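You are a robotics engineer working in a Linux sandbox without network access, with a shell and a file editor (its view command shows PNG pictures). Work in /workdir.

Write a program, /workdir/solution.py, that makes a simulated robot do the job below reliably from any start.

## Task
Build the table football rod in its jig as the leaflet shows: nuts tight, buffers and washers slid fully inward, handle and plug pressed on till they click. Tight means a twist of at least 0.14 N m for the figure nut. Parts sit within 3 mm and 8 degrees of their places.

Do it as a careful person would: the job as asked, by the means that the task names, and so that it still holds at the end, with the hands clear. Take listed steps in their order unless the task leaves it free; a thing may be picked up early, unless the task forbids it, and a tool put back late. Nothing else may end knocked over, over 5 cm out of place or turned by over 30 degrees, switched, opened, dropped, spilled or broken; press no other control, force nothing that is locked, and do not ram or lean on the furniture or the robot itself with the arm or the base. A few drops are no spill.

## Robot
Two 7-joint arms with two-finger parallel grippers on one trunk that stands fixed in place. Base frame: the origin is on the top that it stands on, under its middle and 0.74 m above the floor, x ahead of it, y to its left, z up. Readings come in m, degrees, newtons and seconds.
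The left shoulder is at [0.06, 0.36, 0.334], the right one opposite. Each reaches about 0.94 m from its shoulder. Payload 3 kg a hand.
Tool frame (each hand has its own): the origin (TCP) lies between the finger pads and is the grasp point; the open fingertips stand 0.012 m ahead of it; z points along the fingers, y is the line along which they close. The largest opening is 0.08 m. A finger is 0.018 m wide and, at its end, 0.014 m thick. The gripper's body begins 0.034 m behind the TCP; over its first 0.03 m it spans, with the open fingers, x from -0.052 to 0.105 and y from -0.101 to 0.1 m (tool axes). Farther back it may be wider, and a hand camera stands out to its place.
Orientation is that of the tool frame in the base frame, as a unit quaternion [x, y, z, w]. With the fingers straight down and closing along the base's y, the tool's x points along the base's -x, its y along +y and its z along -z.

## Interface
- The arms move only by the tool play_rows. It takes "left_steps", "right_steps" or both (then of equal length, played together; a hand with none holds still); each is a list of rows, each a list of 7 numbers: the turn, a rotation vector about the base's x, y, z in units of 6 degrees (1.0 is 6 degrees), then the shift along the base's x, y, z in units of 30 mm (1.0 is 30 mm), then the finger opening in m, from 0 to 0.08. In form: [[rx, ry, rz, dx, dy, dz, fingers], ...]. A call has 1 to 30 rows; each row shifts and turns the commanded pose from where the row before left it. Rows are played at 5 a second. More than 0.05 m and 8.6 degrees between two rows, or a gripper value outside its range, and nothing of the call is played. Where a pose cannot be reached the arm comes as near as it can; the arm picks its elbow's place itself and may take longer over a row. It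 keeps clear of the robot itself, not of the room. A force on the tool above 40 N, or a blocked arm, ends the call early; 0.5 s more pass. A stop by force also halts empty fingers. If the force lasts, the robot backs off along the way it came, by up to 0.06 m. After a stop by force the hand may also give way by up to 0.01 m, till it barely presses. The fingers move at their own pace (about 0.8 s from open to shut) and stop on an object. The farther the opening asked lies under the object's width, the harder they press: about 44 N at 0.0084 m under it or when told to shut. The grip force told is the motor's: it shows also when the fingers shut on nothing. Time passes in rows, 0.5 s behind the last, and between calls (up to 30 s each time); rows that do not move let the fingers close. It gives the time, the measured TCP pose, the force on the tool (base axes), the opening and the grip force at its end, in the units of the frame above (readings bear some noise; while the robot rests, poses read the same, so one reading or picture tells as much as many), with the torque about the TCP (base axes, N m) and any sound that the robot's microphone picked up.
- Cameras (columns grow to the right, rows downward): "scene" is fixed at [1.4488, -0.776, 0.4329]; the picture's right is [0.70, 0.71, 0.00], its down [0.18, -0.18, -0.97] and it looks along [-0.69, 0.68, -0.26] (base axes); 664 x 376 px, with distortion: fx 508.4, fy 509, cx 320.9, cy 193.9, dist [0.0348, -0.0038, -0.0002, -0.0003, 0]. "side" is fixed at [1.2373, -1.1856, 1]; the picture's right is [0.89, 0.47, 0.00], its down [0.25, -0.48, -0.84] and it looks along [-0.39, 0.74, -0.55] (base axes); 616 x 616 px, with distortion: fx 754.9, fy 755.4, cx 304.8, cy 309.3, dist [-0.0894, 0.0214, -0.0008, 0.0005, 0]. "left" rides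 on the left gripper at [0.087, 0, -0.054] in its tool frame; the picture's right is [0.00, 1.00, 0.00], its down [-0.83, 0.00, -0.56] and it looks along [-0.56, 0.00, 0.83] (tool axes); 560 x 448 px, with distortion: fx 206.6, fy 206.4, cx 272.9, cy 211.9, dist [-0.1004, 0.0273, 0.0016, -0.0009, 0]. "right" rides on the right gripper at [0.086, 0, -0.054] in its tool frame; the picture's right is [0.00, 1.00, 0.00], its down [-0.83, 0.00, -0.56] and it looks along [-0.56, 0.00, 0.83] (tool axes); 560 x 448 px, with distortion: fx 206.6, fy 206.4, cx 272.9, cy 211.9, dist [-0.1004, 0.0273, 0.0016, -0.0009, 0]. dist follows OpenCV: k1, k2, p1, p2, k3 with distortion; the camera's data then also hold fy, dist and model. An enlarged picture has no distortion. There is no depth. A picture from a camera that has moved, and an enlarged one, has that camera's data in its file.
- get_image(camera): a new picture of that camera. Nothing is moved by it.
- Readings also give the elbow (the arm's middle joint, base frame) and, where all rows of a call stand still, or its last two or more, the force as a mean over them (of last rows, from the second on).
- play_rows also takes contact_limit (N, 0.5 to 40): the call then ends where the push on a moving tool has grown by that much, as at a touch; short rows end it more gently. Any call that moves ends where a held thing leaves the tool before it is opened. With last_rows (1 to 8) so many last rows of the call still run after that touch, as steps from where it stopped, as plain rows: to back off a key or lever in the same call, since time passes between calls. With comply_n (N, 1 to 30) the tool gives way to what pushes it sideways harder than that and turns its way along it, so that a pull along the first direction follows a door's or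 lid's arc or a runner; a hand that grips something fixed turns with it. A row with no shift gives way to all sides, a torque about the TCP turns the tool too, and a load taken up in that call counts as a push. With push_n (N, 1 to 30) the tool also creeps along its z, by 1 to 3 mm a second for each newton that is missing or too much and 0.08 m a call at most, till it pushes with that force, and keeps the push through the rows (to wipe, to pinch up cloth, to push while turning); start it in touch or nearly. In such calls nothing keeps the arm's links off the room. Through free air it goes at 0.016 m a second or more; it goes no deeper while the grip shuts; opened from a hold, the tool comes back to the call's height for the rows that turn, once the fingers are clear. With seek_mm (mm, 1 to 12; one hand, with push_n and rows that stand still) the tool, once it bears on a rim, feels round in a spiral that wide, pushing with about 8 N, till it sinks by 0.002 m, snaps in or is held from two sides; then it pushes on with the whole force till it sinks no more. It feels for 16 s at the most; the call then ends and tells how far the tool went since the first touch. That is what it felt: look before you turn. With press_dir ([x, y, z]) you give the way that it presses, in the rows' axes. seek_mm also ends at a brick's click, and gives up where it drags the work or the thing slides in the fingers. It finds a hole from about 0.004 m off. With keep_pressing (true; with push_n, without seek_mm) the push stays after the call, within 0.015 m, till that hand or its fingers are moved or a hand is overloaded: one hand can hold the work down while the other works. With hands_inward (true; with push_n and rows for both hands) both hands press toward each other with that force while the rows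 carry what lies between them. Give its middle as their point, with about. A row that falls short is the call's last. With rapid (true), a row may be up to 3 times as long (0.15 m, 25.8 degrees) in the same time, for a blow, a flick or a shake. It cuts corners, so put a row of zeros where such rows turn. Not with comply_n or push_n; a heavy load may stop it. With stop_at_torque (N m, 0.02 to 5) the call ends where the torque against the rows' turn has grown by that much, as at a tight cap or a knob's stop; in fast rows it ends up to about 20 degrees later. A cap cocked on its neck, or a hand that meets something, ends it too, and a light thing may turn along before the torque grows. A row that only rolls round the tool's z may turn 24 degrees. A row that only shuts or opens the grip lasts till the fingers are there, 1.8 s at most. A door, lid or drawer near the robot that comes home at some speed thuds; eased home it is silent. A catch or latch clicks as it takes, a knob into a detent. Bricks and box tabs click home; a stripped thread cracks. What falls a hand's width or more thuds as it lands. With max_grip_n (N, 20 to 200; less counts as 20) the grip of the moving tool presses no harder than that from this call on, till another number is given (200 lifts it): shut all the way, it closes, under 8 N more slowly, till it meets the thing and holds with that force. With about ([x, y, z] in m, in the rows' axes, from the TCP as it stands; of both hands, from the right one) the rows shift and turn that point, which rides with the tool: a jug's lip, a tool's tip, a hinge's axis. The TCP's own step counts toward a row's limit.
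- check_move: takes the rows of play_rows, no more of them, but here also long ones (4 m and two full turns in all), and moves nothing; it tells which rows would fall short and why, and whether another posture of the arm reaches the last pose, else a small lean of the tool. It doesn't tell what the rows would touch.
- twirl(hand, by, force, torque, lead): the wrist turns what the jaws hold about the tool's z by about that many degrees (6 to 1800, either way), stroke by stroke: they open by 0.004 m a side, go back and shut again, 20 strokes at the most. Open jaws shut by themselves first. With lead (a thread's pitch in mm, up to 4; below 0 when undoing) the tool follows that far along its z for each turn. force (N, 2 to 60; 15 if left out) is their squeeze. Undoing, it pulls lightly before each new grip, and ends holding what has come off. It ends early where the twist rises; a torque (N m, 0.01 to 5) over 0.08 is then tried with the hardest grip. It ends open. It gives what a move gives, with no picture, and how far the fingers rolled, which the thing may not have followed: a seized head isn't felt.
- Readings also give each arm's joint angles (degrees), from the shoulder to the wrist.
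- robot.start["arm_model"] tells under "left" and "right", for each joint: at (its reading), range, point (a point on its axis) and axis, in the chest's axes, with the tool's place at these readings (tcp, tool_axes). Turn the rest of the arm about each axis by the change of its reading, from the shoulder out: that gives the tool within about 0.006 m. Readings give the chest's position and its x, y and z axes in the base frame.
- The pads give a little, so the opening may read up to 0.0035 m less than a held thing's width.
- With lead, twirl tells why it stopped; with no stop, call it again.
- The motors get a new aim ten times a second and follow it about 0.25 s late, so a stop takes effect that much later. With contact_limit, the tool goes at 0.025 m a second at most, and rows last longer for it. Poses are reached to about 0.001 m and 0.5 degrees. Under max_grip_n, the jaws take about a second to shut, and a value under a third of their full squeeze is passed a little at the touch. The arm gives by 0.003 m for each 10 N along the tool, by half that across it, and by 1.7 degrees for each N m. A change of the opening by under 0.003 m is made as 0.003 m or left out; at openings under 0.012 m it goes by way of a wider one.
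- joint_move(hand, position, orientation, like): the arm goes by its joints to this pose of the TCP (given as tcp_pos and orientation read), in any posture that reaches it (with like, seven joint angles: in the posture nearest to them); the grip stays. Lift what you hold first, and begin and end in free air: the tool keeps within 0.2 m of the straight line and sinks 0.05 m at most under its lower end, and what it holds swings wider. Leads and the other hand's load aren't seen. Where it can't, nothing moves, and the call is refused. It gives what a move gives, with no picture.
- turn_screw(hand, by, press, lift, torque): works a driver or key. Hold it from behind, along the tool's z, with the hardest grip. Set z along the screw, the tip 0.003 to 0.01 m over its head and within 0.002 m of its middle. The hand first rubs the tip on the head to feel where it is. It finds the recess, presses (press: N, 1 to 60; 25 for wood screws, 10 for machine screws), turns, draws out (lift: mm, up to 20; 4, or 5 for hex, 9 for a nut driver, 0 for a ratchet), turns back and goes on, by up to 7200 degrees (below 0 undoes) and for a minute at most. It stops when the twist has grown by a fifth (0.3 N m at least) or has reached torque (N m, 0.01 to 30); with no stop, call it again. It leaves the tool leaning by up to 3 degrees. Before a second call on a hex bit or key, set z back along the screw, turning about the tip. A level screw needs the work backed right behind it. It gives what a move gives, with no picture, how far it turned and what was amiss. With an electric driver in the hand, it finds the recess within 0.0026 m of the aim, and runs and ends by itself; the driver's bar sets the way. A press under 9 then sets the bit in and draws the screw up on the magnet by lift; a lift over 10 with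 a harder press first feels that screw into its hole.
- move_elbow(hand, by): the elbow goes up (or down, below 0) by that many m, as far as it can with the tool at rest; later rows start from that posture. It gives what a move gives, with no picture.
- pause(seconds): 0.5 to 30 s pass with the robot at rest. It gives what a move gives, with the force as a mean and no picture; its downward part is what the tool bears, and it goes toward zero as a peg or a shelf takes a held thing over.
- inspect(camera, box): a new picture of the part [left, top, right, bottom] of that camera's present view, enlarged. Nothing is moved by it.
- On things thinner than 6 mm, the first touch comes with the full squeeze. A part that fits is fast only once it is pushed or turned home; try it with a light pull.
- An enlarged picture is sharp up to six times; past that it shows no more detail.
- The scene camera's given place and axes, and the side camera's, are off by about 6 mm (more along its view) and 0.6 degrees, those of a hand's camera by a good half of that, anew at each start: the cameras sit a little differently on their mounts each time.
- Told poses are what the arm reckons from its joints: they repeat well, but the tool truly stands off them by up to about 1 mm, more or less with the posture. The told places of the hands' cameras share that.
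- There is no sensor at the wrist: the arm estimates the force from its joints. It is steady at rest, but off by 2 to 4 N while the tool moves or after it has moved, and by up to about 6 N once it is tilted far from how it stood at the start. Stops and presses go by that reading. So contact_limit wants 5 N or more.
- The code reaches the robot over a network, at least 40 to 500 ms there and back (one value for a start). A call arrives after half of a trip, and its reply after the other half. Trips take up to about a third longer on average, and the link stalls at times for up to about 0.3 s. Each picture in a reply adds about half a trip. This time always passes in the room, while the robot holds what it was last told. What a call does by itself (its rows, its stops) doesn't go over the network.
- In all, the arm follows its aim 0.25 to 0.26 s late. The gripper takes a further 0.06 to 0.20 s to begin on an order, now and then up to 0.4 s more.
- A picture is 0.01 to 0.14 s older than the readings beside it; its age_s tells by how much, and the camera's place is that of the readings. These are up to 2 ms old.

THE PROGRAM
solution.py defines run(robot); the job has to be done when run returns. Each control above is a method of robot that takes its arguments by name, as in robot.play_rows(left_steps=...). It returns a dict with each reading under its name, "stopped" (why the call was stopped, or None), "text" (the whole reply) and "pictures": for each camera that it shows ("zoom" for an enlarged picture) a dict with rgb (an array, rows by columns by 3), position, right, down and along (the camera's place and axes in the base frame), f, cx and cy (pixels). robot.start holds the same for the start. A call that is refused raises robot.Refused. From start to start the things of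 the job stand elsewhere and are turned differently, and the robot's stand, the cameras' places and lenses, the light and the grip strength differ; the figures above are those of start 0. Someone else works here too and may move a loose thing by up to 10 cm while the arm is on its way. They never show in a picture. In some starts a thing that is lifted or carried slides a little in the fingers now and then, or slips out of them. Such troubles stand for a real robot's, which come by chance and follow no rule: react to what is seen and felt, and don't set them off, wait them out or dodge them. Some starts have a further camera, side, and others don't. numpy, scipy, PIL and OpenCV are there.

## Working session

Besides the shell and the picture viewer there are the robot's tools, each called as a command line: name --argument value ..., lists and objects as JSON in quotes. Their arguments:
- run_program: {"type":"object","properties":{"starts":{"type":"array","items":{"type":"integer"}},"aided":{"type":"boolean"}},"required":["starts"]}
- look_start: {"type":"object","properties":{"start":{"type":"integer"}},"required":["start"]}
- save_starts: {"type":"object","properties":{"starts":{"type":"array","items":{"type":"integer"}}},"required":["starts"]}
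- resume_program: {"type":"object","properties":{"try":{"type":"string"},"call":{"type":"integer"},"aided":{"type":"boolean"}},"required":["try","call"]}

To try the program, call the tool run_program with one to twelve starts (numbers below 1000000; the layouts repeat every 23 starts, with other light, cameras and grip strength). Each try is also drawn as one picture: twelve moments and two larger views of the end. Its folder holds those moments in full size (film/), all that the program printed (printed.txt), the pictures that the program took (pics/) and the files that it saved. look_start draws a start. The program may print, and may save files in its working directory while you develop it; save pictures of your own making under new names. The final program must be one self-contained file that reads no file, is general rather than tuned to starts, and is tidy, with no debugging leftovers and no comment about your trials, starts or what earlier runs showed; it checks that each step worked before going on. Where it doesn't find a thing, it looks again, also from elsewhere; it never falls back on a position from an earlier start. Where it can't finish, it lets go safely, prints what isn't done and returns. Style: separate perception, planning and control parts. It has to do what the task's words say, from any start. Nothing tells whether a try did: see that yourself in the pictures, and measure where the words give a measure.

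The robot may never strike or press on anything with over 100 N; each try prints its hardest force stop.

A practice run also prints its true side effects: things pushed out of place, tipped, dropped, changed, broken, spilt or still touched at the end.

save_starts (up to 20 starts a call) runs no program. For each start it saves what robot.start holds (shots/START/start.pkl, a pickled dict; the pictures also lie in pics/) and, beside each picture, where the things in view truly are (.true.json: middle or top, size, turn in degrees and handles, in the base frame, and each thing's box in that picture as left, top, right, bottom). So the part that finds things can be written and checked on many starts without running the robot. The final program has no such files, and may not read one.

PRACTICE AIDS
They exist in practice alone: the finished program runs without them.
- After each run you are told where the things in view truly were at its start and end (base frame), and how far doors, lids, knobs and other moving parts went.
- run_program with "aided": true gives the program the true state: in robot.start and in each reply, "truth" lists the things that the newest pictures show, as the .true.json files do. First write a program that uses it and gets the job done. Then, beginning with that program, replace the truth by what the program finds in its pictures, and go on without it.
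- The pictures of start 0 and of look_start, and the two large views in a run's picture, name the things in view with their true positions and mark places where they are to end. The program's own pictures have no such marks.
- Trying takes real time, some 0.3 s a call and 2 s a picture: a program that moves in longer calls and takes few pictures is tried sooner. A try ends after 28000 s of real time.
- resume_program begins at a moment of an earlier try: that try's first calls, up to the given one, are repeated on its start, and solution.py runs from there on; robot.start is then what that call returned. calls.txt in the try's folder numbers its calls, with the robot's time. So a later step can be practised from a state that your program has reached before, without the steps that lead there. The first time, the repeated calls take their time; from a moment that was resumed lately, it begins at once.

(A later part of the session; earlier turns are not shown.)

run_program --starts '[137,138,139,140,141,142,143,144]' --aided true

```text
start 137: the program ran to its end; ended at 1207 s after 779 calls; force stops 0; side effects: none; picture: runs/046_start137/film.png
truly, at the start (base frame, m): figure back middle [0.62, -0.225, 0.028], turned 90.0 degrees; figure front middle [0.432, 0.336, 0.016], turned -27.0 degrees; figure back middle [0.62, -0.155, 0.028], turned 90.0 degrees; figure front middle [0.617, 0.228, 0.016], turned -68.0 degrees; figure back middle [0.62, -0.085, 0.028], turned 90.0 degrees; figure front middle [0.502, 0.282, 0.016], turned 177.0 degrees; football rod middle [0.361, 0.065, 0.035], turned 180.0 degrees; rod buffer middle [0.651, -0.315, 0.022], turned 180.0 degrees; rod washer middle [0.578, -0.315, 0.022], turned 0.0 degrees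; rod buffer middle [0.581, 0.445, 0.022], turned 180.0 degrees; rod washer middle [0.578, 0.375, 0.022], turned 0.0 degrees; figure nut middle [0.66, 0.01, 0.014], turned 90.0 degrees; figure nut middle [0.66, 0.06, 0.014], turned 90.0 degrees; figure nut middle [0.66, 0.11, 0.014], turned 90.0 degrees; rod handle middle [0.651, 0.43, 0.025], turned 180.0 degrees; handle plug middle [0.596, 0.081, 0.022], turned -124.0 degrees
truly, at the end (base frame, m): figure back middle [0.472, 0.144, 0.06], turned 90.0 degrees; figure front middle [0.473, -0.005, 0.062], turned 90.0 degrees; figure back middle [0.473, -0.155, 0.06], turned 90.0 degrees; figure front middle [0.473, 0.145, 0.066], turned -91.0 degrees; figure back middle [0.472, -0.005, 0.06], turned 90.0 degrees; figure front middle [0.473, -0.156, 0.062], turned 90.0 degrees; football rod middle [0.454, 0.05, 0.055], turned 0.0 degrees; rod buffer middle [0.651, -0.315, 0.022], turned 180.0 degrees; rod washer middle [0.578, -0.315, 0.022], turned 0.0 degrees; rod buffer middle [0.581, 0.445, 0.022], turned 180.0 degrees; rod washer middle [0.578, 0.375, 0.022], turned 0.0 degrees; figure nut middle [0.66, 0.01, 0.014], turned 90.0 degrees; figure nut middle [0.66, 0.06, 0.014], turned 90.0 degrees; figure nut middle [0.66, 0.11, 0.014], turned 90.0 degrees; rod handle middle [0.651, 0.43, 0.025], turned 180.0 degrees; handle plug middle [0.594, 0.081, 0.022], turned -57.0 degrees
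== finding the jig (call 0 t 0.0 v0 fit0)
figure back 3: DROP
figure front 2: DROP
figure front 2: the figure front is not where it was expected
figure front 3: no figure front can be gripped
figure front 3: the figure front is not where it was expected
figure front 3: the figure front does not sit in its place
figure front 3: no figure front was found
figure front 3: no figure front was found
figure front 3: no figure front was found
Not done: figure front 3, nut 1

start 138: the program ran to its end; ended at 515 s after 294 calls; force stops 0; side effects: none; picture: runs/046_start138/film.png
truly, at the start (base frame, m): figure back middle [0.62, -0.225, 0.028], turned 90.0 degrees; figure front middle [0.644, 0.301, 0.016], turned -94.0 degrees; figure back middle [0.62, -0.155, 0.028], turned 90.0 degrees; figure front middle [0.609, 0.199, 0.016], turned -155.0 degrees; figure back middle [0.62, -0.085, 0.028], turned 90.0 degrees; figure front middle [0.434, 0.351, 0.016], turned -113.0 degrees; football rod middle [0.361, 0.065, 0.035], turned 180.0 degrees; rod buffer middle [0.651, -0.315, 0.022], turned 180.0 degrees; rod washer middle [0.578, -0.315, 0.022], turned 0.0 degrees; rod buffer middle [0.581, 0.445, 0.022], turned 180.0 degrees; rod washer middle [0.578, 0.375, 0.022], turned 0.0 degrees; figure nut middle [0.66, 0.01, 0.014], turned 90.0 degrees; figure nut middle [0.66, 0.06, 0.014], turned 90.0 degrees; figure nut middle [0.66, 0.11, 0.014], turned 90.0 degrees; rod handle middle [0.651, 0.43, 0.025], turned 180.0 degrees; handle plug middle [0.596, 0.081, 0.022], turned -124.0 degrees
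truly, at the end (base frame, m): figure back middle [0.551, -0.054, 0.031], turned 8.0 degrees; figure front middle [0.644, 0.301, 0.016], turned -94.0 degrees; figure back middle [0.473, -0.155, 0.06], turned 90.0 degrees; figure front middle [0.636, 0.211, 0.016], turned -154.0 degrees; figure back middle [0.473, -0.005, 0.06], turned 91.0 degrees; figure front middle [0.496, 0.394, 0.016], turned 180.0 degrees; football rod middle [0.361, 0.065, 0.035], turned 180.0 degrees; rod buffer middle [0.651, -0.315, 0.022], turned 180.0 degrees; rod washer middle [0.578, -0.315, 0.022], turned 0.0 degrees; rod buffer middle [0.581, 0.445, 0.022], turned 180.0 degrees; rod washer middle [0.578, 0.375, 0.022], turned 0.0 degrees; figure nut middle [0.66, 0.01, 0.014], turned 90.0 degrees; figure nut middle [0.66, 0.06, 0.014], turned 90.0 degrees; figure nut middle [0.66, 0.11, 0.014], turned 90.0 degrees; rod handle middle [0.651, 0.43, 0.025], turned 180.0 degrees; handle plug middle [0.596, 0.081, 0.022], turned -125.0 degrees
== finding the jig (call 0 t 0.0 v0 fit0)
figure back 3: DROP
figure back 3: no figure back can be gripped
figure back 3: no figure back can be gripped
figure back 3: no figure back can be gripped
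figure back 3: no figure back can be gripped
figure back 3: no figure back can be gripped
Not done: figure back 3, rod, figure front 1, figure front 2, figure front 3, nut 1

start 139: the program ran to its end; ended at 1713 s after 1112 calls; force stops 0; side effects: none; picture: runs/046_start139/film.png
truly, at the start (base frame, m): figure back middle [0.62, -0.225, 0.028], turned 90.0 degrees; figure front middle [0.62, 0.165, 0.016], turned 90.0 degrees; figure back middle [0.62, -0.155, 0.028], turned 90.0 degrees; figure front middle [0.551, 0.253, 0.016], turned -86.0 degrees; figure back middle [0.62, -0.085, 0.028], turned 90.0 degrees; figure front middle [0.489, 0.356, 0.016], turned 101.0 degrees; football rod middle [0.361, 0.065, 0.035], turned 180.0 degrees; rod buffer middle [0.651, -0.315, 0.022], turned 180.0 degrees; rod washer middle [0.578, -0.315, 0.022], turned 0.0 degrees; rod buffer middle [0.581, 0.445, 0.022], turned 180.0 degrees; rod washer middle [0.578, 0.375, 0.022], turned 0.0 degrees; figure nut middle [0.66, 0.01, 0.014], turned 90.0 degrees; figure nut middle [0.66, 0.06, 0.014], turned 90.0 degrees; figure nut middle [0.66, 0.11, 0.014], turned 90.0 degrees; rod handle middle [0.651, 0.43, 0.025], turned 180.0 degrees; handle plug middle [0.596, 0.081, 0.022], turned -124.0 degrees
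truly, at the end (base frame, m): figure back middle [0.472, 0.145, 0.06], turned 90.0 degrees; figure front middle [0.472, -0.135, 0.062], turned 88.0 degrees; figure back middle [0.473, -0.155, 0.06], turned 90.0 degrees; figure front middle [0.472, -0.16, 0.071], turned 68.0 degrees; figure back middle [0.473, -0.005, 0.06], turned 90.0 degrees; figure front middle [0.498, 0.397, 0.016], turned 101.0 degrees; football rod middle [0.454, 0.05, 0.055], turned 0.0 degrees; rod buffer middle [0.651, -0.315, 0.022], turned -180.0 degrees; rod washer middle [0.578, -0.315, 0.022], turned 0.0 degrees; rod buffer middle [0.581, 0.445, 0.022], turned -180.0 degrees; rod washer middle [0.578, 0.375, 0.022], turned 0.0 degrees; figure nut middle [0.66, 0.01, 0.014], turned 90.0 degrees; figure nut middle [0.66, 0.06, 0.014], turned 90.0 degrees; figure nut middle [0.66, 0.11, 0.014], turned 90.0 degrees; rod handle middle [0.651, 0.43, 0.025], turned 180.0 degrees; handle plug middle [0.596, 0.081, 0.022], turned -127.0 degrees
== finding the jig (call 0 t 0.0 v0 fit0)
figure back 1: DROP
figure back 2: DROP
figure front 1: DROP
figure front 1: the figure front does not sit in its place
figure front 1: the figure back is not where it was expected
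figure front 1: the figure back is not where it was expected
figure front 1: the figure back is not where it was expected
figure front 1: the figure back is not where it was expected
Not done: figure front 1, figure front 2, figure front 3, nut 1

start 140: the program ran to its end; ended at 1623 s after 967 calls; force stops 0; side effects: none; picture: runs/046_start140/film.png
truly, at the start (base frame, m): figure back middle [0.62, -0.225, 0.028], turned 90.0 degrees; figure front middle [0.392, 0.295, 0.016], turned 11.0 degrees; figure back middle [0.62, -0.155, 0.028], turned 90.0 degrees; figure front middle [0.657, 0.286, 0.016], turned 139.0 degrees; figure back middle [0.62, -0.085, 0.028], turned 90.0 degrees; figure front middle [0.516, 0.288, 0.016], turned 8.0 degrees; football rod middle [0.361, 0.065, 0.035], turned 180.0 degrees; rod buffer middle [0.651, -0.315, 0.022], turned 180.0 degrees; rod washer middle [0.578, -0.315, 0.022], turned 0.0 degrees; rod buffer middle [0.581, 0.445, 0.022], turned 180.0 degrees; rod washer middle [0.578, 0.375, 0.022], turned 0.0 degrees; figure nut middle [0.66, 0.01, 0.014], turned 90.0 degrees; figure nut middle [0.66, 0.06, 0.014], turned 90.0 degrees; figure nut middle [0.66, 0.11, 0.014], turned 90.0 degrees; rod handle middle [0.651, 0.43, 0.025], turned 180.0 degrees; handle plug middle [0.596, 0.081, 0.022], turned -124.0 degrees
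truly, at the end (base frame, m): figure back middle [0.54, -0.044, 0.029], turned -71.0 degrees; figure front middle [0.392, 0.295, 0.016], turned 11.0 degrees; figure back middle [0.473, -0.155, 0.06], turned 90.0 degrees; figure front middle [0.657, 0.286, 0.016], turned 139.0 degrees; figure back middle [0.473, -0.005, 0.06], turned 91.0 degrees; figure front middle [0.538, 0.303, 0.016], turned 90.0 degrees; football rod middle [0.361, 0.065, 0.035], turned 180.0 degrees; rod buffer middle [0.651, -0.315, 0.022], turned 180.0 degrees; rod washer middle [0.578, -0.315, 0.022], turned 0.0 degrees; rod buffer middle [0.581, 0.445, 0.022], turned 180.0 degrees; rod washer middle [0.578, 0.375, 0.022], turned 0.0 degrees; figure nut middle [0.66, 0.01, 0.014], turned 90.0 degrees; figure nut middle [0.66, 0.06, 0.014], turned 90.0 degrees; figure nut middle [0.66, 0.11, 0.014], turned 90.0 degrees; rod handle middle [0.651, 0.43, 0.025], turned 180.0 degrees; handle plug middle [0.596, 0.081, 0.022], turned -126.0 degrees
== finding the jig (call 0 t 0.0 v0 fit0)
figure back 1: DROP
figure back 2: DROP
figure back 3: DROP
figure back 3: no figure back was found
figure back 3: no figure back was found
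figure back 3: no figure back was found
figure back 3: no figure back was found
figure back 3: no figure back was found
Not done: figure back 3, rod, figure front 1, figure front 2, figure front 3, nut 1

start 141: the program ran to its end; ended at 1807 s after 1138 calls; force stops 0; side effects: none; picture: runs/046_start141/film.png
truly, at the start (base frame, m): figure back middle [0.619, -0.225, 0.028], turned 90.0 degrees; figure front middle [0.444, 0.245, 0.016], turned -67.0 degrees; figure back middle [0.619, -0.155, 0.028], turned 90.0 degrees; figure front middle [0.619, 0.199, 0.016], turned 67.0 degrees; figure back middle [0.619, -0.085, 0.028], turned 90.0 degrees; figure front middle [0.63, 0.303, 0.016], turned -87.0 degrees; football rod middle [0.361, 0.065, 0.035], turned 180.0 degrees; rod buffer middle [0.651, -0.315, 0.022], turned 180.0 degrees; rod washer middle [0.578, -0.315, 0.022], turned 0.0 degrees; rod buffer middle [0.581, 0.445, 0.022], turned 180.0 degrees; rod washer middle [0.579, 0.375, 0.022], turned 0.0 degrees; figure nut middle [0.66, 0.01, 0.014], turned 90.0 degrees; figure nut middle [0.66, 0.06, 0.014], turned 90.0 degrees; figure nut middle [0.66, 0.11, 0.014], turned 90.0 degrees; rod handle middle [0.651, 0.43, 0.025], turned 180.0 degrees; handle plug middle [0.596, 0.081, 0.022], turned -124.0 degrees
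truly, at the end (base frame, m): figure back middle [0.473, -0.005, 0.06], turned 90.0 degrees; figure front middle [0.553, 0.264, 0.016], turned 90.0 degrees; figure back middle [0.473, -0.155, 0.06], turned 90.0 degrees; figure front middle [0.619, 0.199, 0.016], turned 67.0 degrees; figure back middle [0.51, -0.065, 0.032], turned -85.0 degrees; figure front middle [0.63, 0.303, 0.016], turned -87.0 degrees; football rod middle [0.361, 0.065, 0.035], turned 180.0 degrees; rod buffer middle [0.651, -0.315, 0.022], turned 180.0 degrees; rod washer middle [0.578, -0.315, 0.022], turned 0.0 degrees; rod buffer middle [0.581, 0.445, 0.022], turned 180.0 degrees; rod washer middle [0.579, 0.375, 0.022], turned 0.0 degrees; figure nut middle [0.66, 0.01, 0.014], turned 90.0 degrees; figure nut middle [0.66, 0.06, 0.014], turned 90.0 degrees; figure nut middle [0.66, 0.11, 0.014], turned 90.0 degrees; rod handle middle [0.651, 0.43, 0.025], turned 180.0 degrees; handle plug middle [0.596, 0.081, 0.022], turned -125.0 degrees
== finding the jig (call 0 t 0.0 v0 fit0)
figure back 1: DROP
figure back 2: DROP
figure back 3: no figure back was found
figure back 3: no figure back was found
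figure back 3: no figure back was found
figure back 3: no figure back was found
figure back 3: no figure back was found
figure back 3: no figure back was found
Not done: figure back 3, rod, figure front 1, figure front 2, figure front 3, nut 1

start 142: the program ran to its end; ended at 1165 s after 910 calls; force stops 4, the hardest at 43 N; side effects: none; picture: runs/046_start142/film.png
truly, at the start (base frame, m): figure back middle [0.62, -0.225, 0.028], turned 90.0 degrees; figure front middle [0.419, 0.224, 0.016], turned 83.0 degrees; figure back middle [0.62, -0.155, 0.028], turned 90.0 degrees; figure front middle [0.428, 0.318, 0.016], turned -73.0 degrees; figure back middle [0.62, -0.085, 0.028], turned 90.0 degrees; figure front middle [0.574, 0.271, 0.016], turned 167.0 degrees; football rod middle [0.361, 0.065, 0.035], turned 180.0 degrees; rod buffer middle [0.651, -0.315, 0.022], turned 180.0 degrees; rod washer middle [0.578, -0.315, 0.022], turned 0.0 degrees; rod buffer middle [0.581, 0.445, 0.022], turned 180.0 degrees; rod washer middle [0.578, 0.375, 0.022], turned 0.0 degrees; figure nut middle [0.66, 0.01, 0.014], turned 90.0 degrees; figure nut middle [0.66, 0.06, 0.014], turned 90.0 degrees; figure nut middle [0.66, 0.11, 0.014], turned 90.0 degrees; rod handle middle [0.651, 0.43, 0.025], turned 180.0 degrees; handle plug middle [0.596, 0.081, 0.022], turned -124.0 degrees
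truly, at the end (base frame, m): figure back middle [0.609, -0.225, 0.028], turned 93.0 degrees; figure front middle [0.419, 0.224, 0.016], turned 83.0 degrees; figure back middle [0.472, -0.155, 0.06], turned 90.0 degrees; figure front middle [0.428, 0.318, 0.016], turned -73.0 degrees; figure back middle [0.619, -0.085, 0.028], turned 90.0 degrees; figure front middle [0.574, 0.271, 0.016], turned 167.0 degrees; football rod middle [0.361, 0.065, 0.035], turned 180.0 degrees; rod buffer middle [0.651, -0.315, 0.022], turned 180.0 degrees; rod washer middle [0.578, -0.315, 0.022], turned 0.0 degrees; rod buffer middle [0.581, 0.445, 0.022], turned 180.0 degrees; rod washer middle [0.578, 0.375, 0.022], turned 0.0 degrees; figure nut middle [0.66, 0.01, 0.014], turned 90.0 degrees; figure nut middle [0.66, 0.06, 0.014], turned 90.0 degrees; figure nut middle [0.66, 0.11, 0.014], turned 90.0 degrees; rod handle middle [0.651, 0.43, 0.025], turned 180.0 degrees; handle plug middle [0.596, 0.081, 0.022], turned -126.0 degrees
== finding the jig (call 0 t 0.0 v0 fit0)
figure back 1: DROP
figure back 1: a move was stopped: stopped in row 4 (right hand): the held thing left the tool; the commanded pose is now the meas
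figure back 1: a move was stopped: stopped in row 6 (right hand): the force on the tool passed its limit at 40 N (the readings are
figure back 1: a move was stopped: stopped in row 7 (right hand): the force on the tool passed its limit at 41 N (the readings are
figure back 1: a move was stopped: stopped in row 6 (right hand): the force on the tool passed its limit at 40 N (the readings are
figure back 1: a move was stopped: stopped in row 6 (right hand): the force on the tool passed its limit at 43 N (the readings are
Not done: figure back 1, figure back 2, figure back 3, rod, figure front 1, figure front 2, figure front 3, nut 1

start 143: the program ran to its end; ended at 468 s after 318 calls; force stops 0; side effects: none; picture: runs/046_start143/film.png
truly, at the start (base frame, m): figure back middle [0.619, -0.225, 0.028], turned 90.0 degrees; figure front middle [0.629, 0.154, 0.016], turned -88.0 degrees; figure back middle [0.619, -0.155, 0.028], turned 90.0 degrees; figure front middle [0.622, 0.216, 0.016], turned -92.0 degrees; figure back middle [0.619, -0.085, 0.028], turned 90.0 degrees; figure front middle [0.517, 0.313, 0.016], turned -165.0 degrees; football rod middle [0.361, 0.065, 0.035], turned 180.0 degrees; rod buffer middle [0.651, -0.315, 0.022], turned 180.0 degrees; rod washer middle [0.578, -0.315, 0.022], turned 0.0 degrees; rod buffer middle [0.581, 0.445, 0.022], turned 180.0 degrees; rod washer middle [0.579, 0.375, 0.022], turned 0.0 degrees; figure nut middle [0.66, 0.01, 0.014], turned 90.0 degrees; figure nut middle [0.66, 0.06, 0.014], turned 90.0 degrees; figure nut middle [0.66, 0.11, 0.014], turned 90.0 degrees; rod handle middle [0.651, 0.43, 0.025], turned 180.0 degrees; handle plug middle [0.596, 0.081, 0.022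], turned -124.0 degrees
truly, at the end (base frame, m): figure back middle [0.473, -0.005, 0.06], turned 90.0 degrees; figure front middle [0.629, 0.154, 0.016], turned -88.0 degrees; figure back middle [0.472, -0.155, 0.06], turned 91.0 degrees; figure front middle [0.622, 0.216, 0.016], turned -92.0 degrees; figure back middle [0.496, -0.038, 0.04], turned 109.0 degrees; figure front middle [0.538, 0.288, 0.016], turned 90.0 degrees; football rod middle [0.361, 0.065, 0.035], turned 180.0 degrees; rod buffer middle [0.651, -0.315, 0.022], turned 180.0 degrees; rod washer middle [0.578, -0.315, 0.022], turned 0.0 degrees; rod buffer middle [0.581, 0.445, 0.022], turned 180.0 degrees; rod washer middle [0.579, 0.375, 0.022], turned 0.0 degrees; figure nut middle [0.66, 0.01, 0.014], turned 90.0 degrees; figure nut middle [0.66, 0.06, 0.014], turned 90.0 degrees; figure nut middle [0.66, 0.11, 0.014], turned 90.0 degrees; rod handle middle [0.651, 0.43, 0.025], turned 180.0 degrees; handle plug middle [0.596, 0.081, 0.022], turned -125.0 degrees
== finding the jig (call 0 t 0.0 v0 fit0)
figure back 2: DROP
figure back 3: the figure front is not where it was expected
figure back 3: no figure back can be gripped
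figure back 3: no figure back can be gripped
figure back 3: no figure back can be gripped
figure back 3: no figure back can be gripped
figure back 3: no figure back can be gripped
Not done: figure back 3, rod, figure front 1, figure front 2, figure front 3, nut 1

start 144: the program ran to its end; ended at 497 s after 386 calls; force stops 0; side effects: none; picture: runs/046_start144/film.png
truly, at the start (base frame, m): figure back middle [0.62, -0.225, 0.028], turned 90.0 degrees; figure front middle [0.62, 0.165, 0.016], turned 90.0 degrees; figure back middle [0.62, -0.155, 0.028], turned 90.0 degrees; figure front middle [0.619, 0.298, 0.016], turned 37.0 degrees; figure back middle [0.62, -0.085, 0.028], turned 90.0 degrees; figure front middle [0.47, 0.262, 0.016], turned 154.0 degrees; football rod middle [0.361, 0.065, 0.035], turned 180.0 degrees; rod buffer middle [0.651, -0.315, 0.022], turned 180.0 degrees; rod washer middle [0.578, -0.315, 0.022], turned 0.0 degrees; rod buffer middle [0.581, 0.445, 0.022], turned 180.0 degrees; rod washer middle [0.578, 0.375, 0.022], turned 0.0 degrees; figure nut middle [0.66, 0.01, 0.014], turned 90.0 degrees; figure nut middle [0.66, 0.06, 0.014], turned 90.0 degrees; figure nut middle [0.66, 0.11, 0.014], turned 90.0 degrees; rod handle middle [0.651, 0.43, 0.025], turned 180.0 degrees; handle plug middle [0.596, 0.081, 0.022], turned -124.0 degrees
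truly, at the end (base frame, m): figure back middle [0.472, -0.005, 0.06], turned 90.0 degrees; figure front middle [0.62, 0.165, 0.016], turned 90.0 degrees; figure back middle [0.473, -0.155, 0.06], turned 90.0 degrees; figure front middle [0.619, 0.298, 0.016], turned 37.0 degrees; figure back middle [0.507, -0.076, 0.036], turned -12.0 degrees; figure front middle [0.537, 0.264, 0.016], turned 90.0 degrees; football rod middle [0.361, 0.065, 0.035], turned 180.0 degrees; rod buffer middle [0.651, -0.315, 0.022], turned 180.0 degrees; rod washer middle [0.578, -0.315, 0.022], turned 0.0 degrees; rod buffer middle [0.581, 0.445, 0.022], turned 180.0 degrees; rod washer middle [0.578, 0.375, 0.022], turned 0.0 degrees; figure nut middle [0.66, 0.01, 0.014], turned 90.0 degrees; figure nut middle [0.66, 0.06, 0.014], turned 90.0 degrees; figure nut middle [0.66, 0.11, 0.014], turned 90.0 degrees; rod handle middle [0.651, 0.43, 0.025], turned 180.0 degrees; handle plug middle [0.596, 0.081, 0.022], turned -125.0 degrees
== finding the jig (call 0 t 0.0 v0 fit0)
figure back 1: DROP
figure back 2: DROP
figure back 3: no figure back can be gripped
figure back 3: no figure back can be gripped
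figure back 3: no figure back can be gripped
figure back 3: no figure back can be gripped
figure back 3: no figure back can be gripped
figure back 3: no figure back can be gripped
Not done: figure back 3, rod, figure front 1, figure front 2, figure front 3, nut 1
```

```bash
cd /workdir && wc -l src/*.py && cat build.sh && cat dev/inject2.py && cat dev/lg.sh && ls runs | tail -12
```

```text
   308 src/a_model.py
   444 src/b_perception.py
   281 src/c_planning.py
   229 src/d_control.py
   630 src/e_task.py
   154 src/z_debug.py
  2046 total
#!/bin/bash
# build.sh [dev-main [checkpoint]]  : with an argument, a development build
cd /workdir
if [ -n "$1" ]; then cat src/[a-y]_*.py src/z_debug.py "$1" > solution.py; else cat src/[a-y]_*.py > solution.py; fi
if [ -n "$2" ]; then echo "STATE='$(cat $2)'" >> solution.py; fi
python3 -c "import ast;ast.parse(open('solution.py').read())"
def run(robot):
    job = make_job(robot)
    rng = np.random.default_rng(int(abs(origin(job.left.mount)[0]) * 1e7) + CALLS["n"])
    P = {BACK: .6, FRONT: .7, NUT: 1}; DBG["to"] = "nut 1"
    _fetch = Worker.fetch; done = set()
    def fetch(self, kind, seat, arm=None, keyed=True):
        arm = _fetch(self, kind, seat, arm, keyed)
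        key = len(self.bench.fitted)
        if key in done or rng.uniform() > P[kind]: return arm
        done.add(key)
        h = self.bench.clear_height
        goal = seat @ inverse(arm.load.pose) if keyed else moved(arm.aim, origin(seat) - origin(arm.aim))
        rows = rows_along({arm: [at_height(arm.aim, h)]}, CARRY, 0)[arm]; n = len(rows)
        rows += rows_along({arm: [at_height(goal, h)]}, CARRY, 0)[arm]
        k = int(rng.integers(2, len(rows)))
        rows = rows[:k + 3]
        for r in rows[k:]: r[6] = arm.load.grip.width + 8 * MM
        arm.play(rows + [[0] * 6 + [rows[-1][6]]] * 4); arm.lose_aim(); arm.opening = rows[-1][6]
        raise Trouble("DROP")
    Worker.fetch = fetch
    job.do()
#!/bin/bash
# lg.sh run pattern nlines
grep -v "^ *File\|^   *[~^]\|Traceback\|^ *$\|^       \|run_path\|-> None" runs/${1/_/_start}/log.txt | grep -m1 -A${3:-30} -- "$2" | cut -c1-${4:-210}
045_start133
045_start134
045_start135
045_start136
046_start137
046_start138
046_start139
046_start140
046_start141
046_start142
046_start143
046_start144
```

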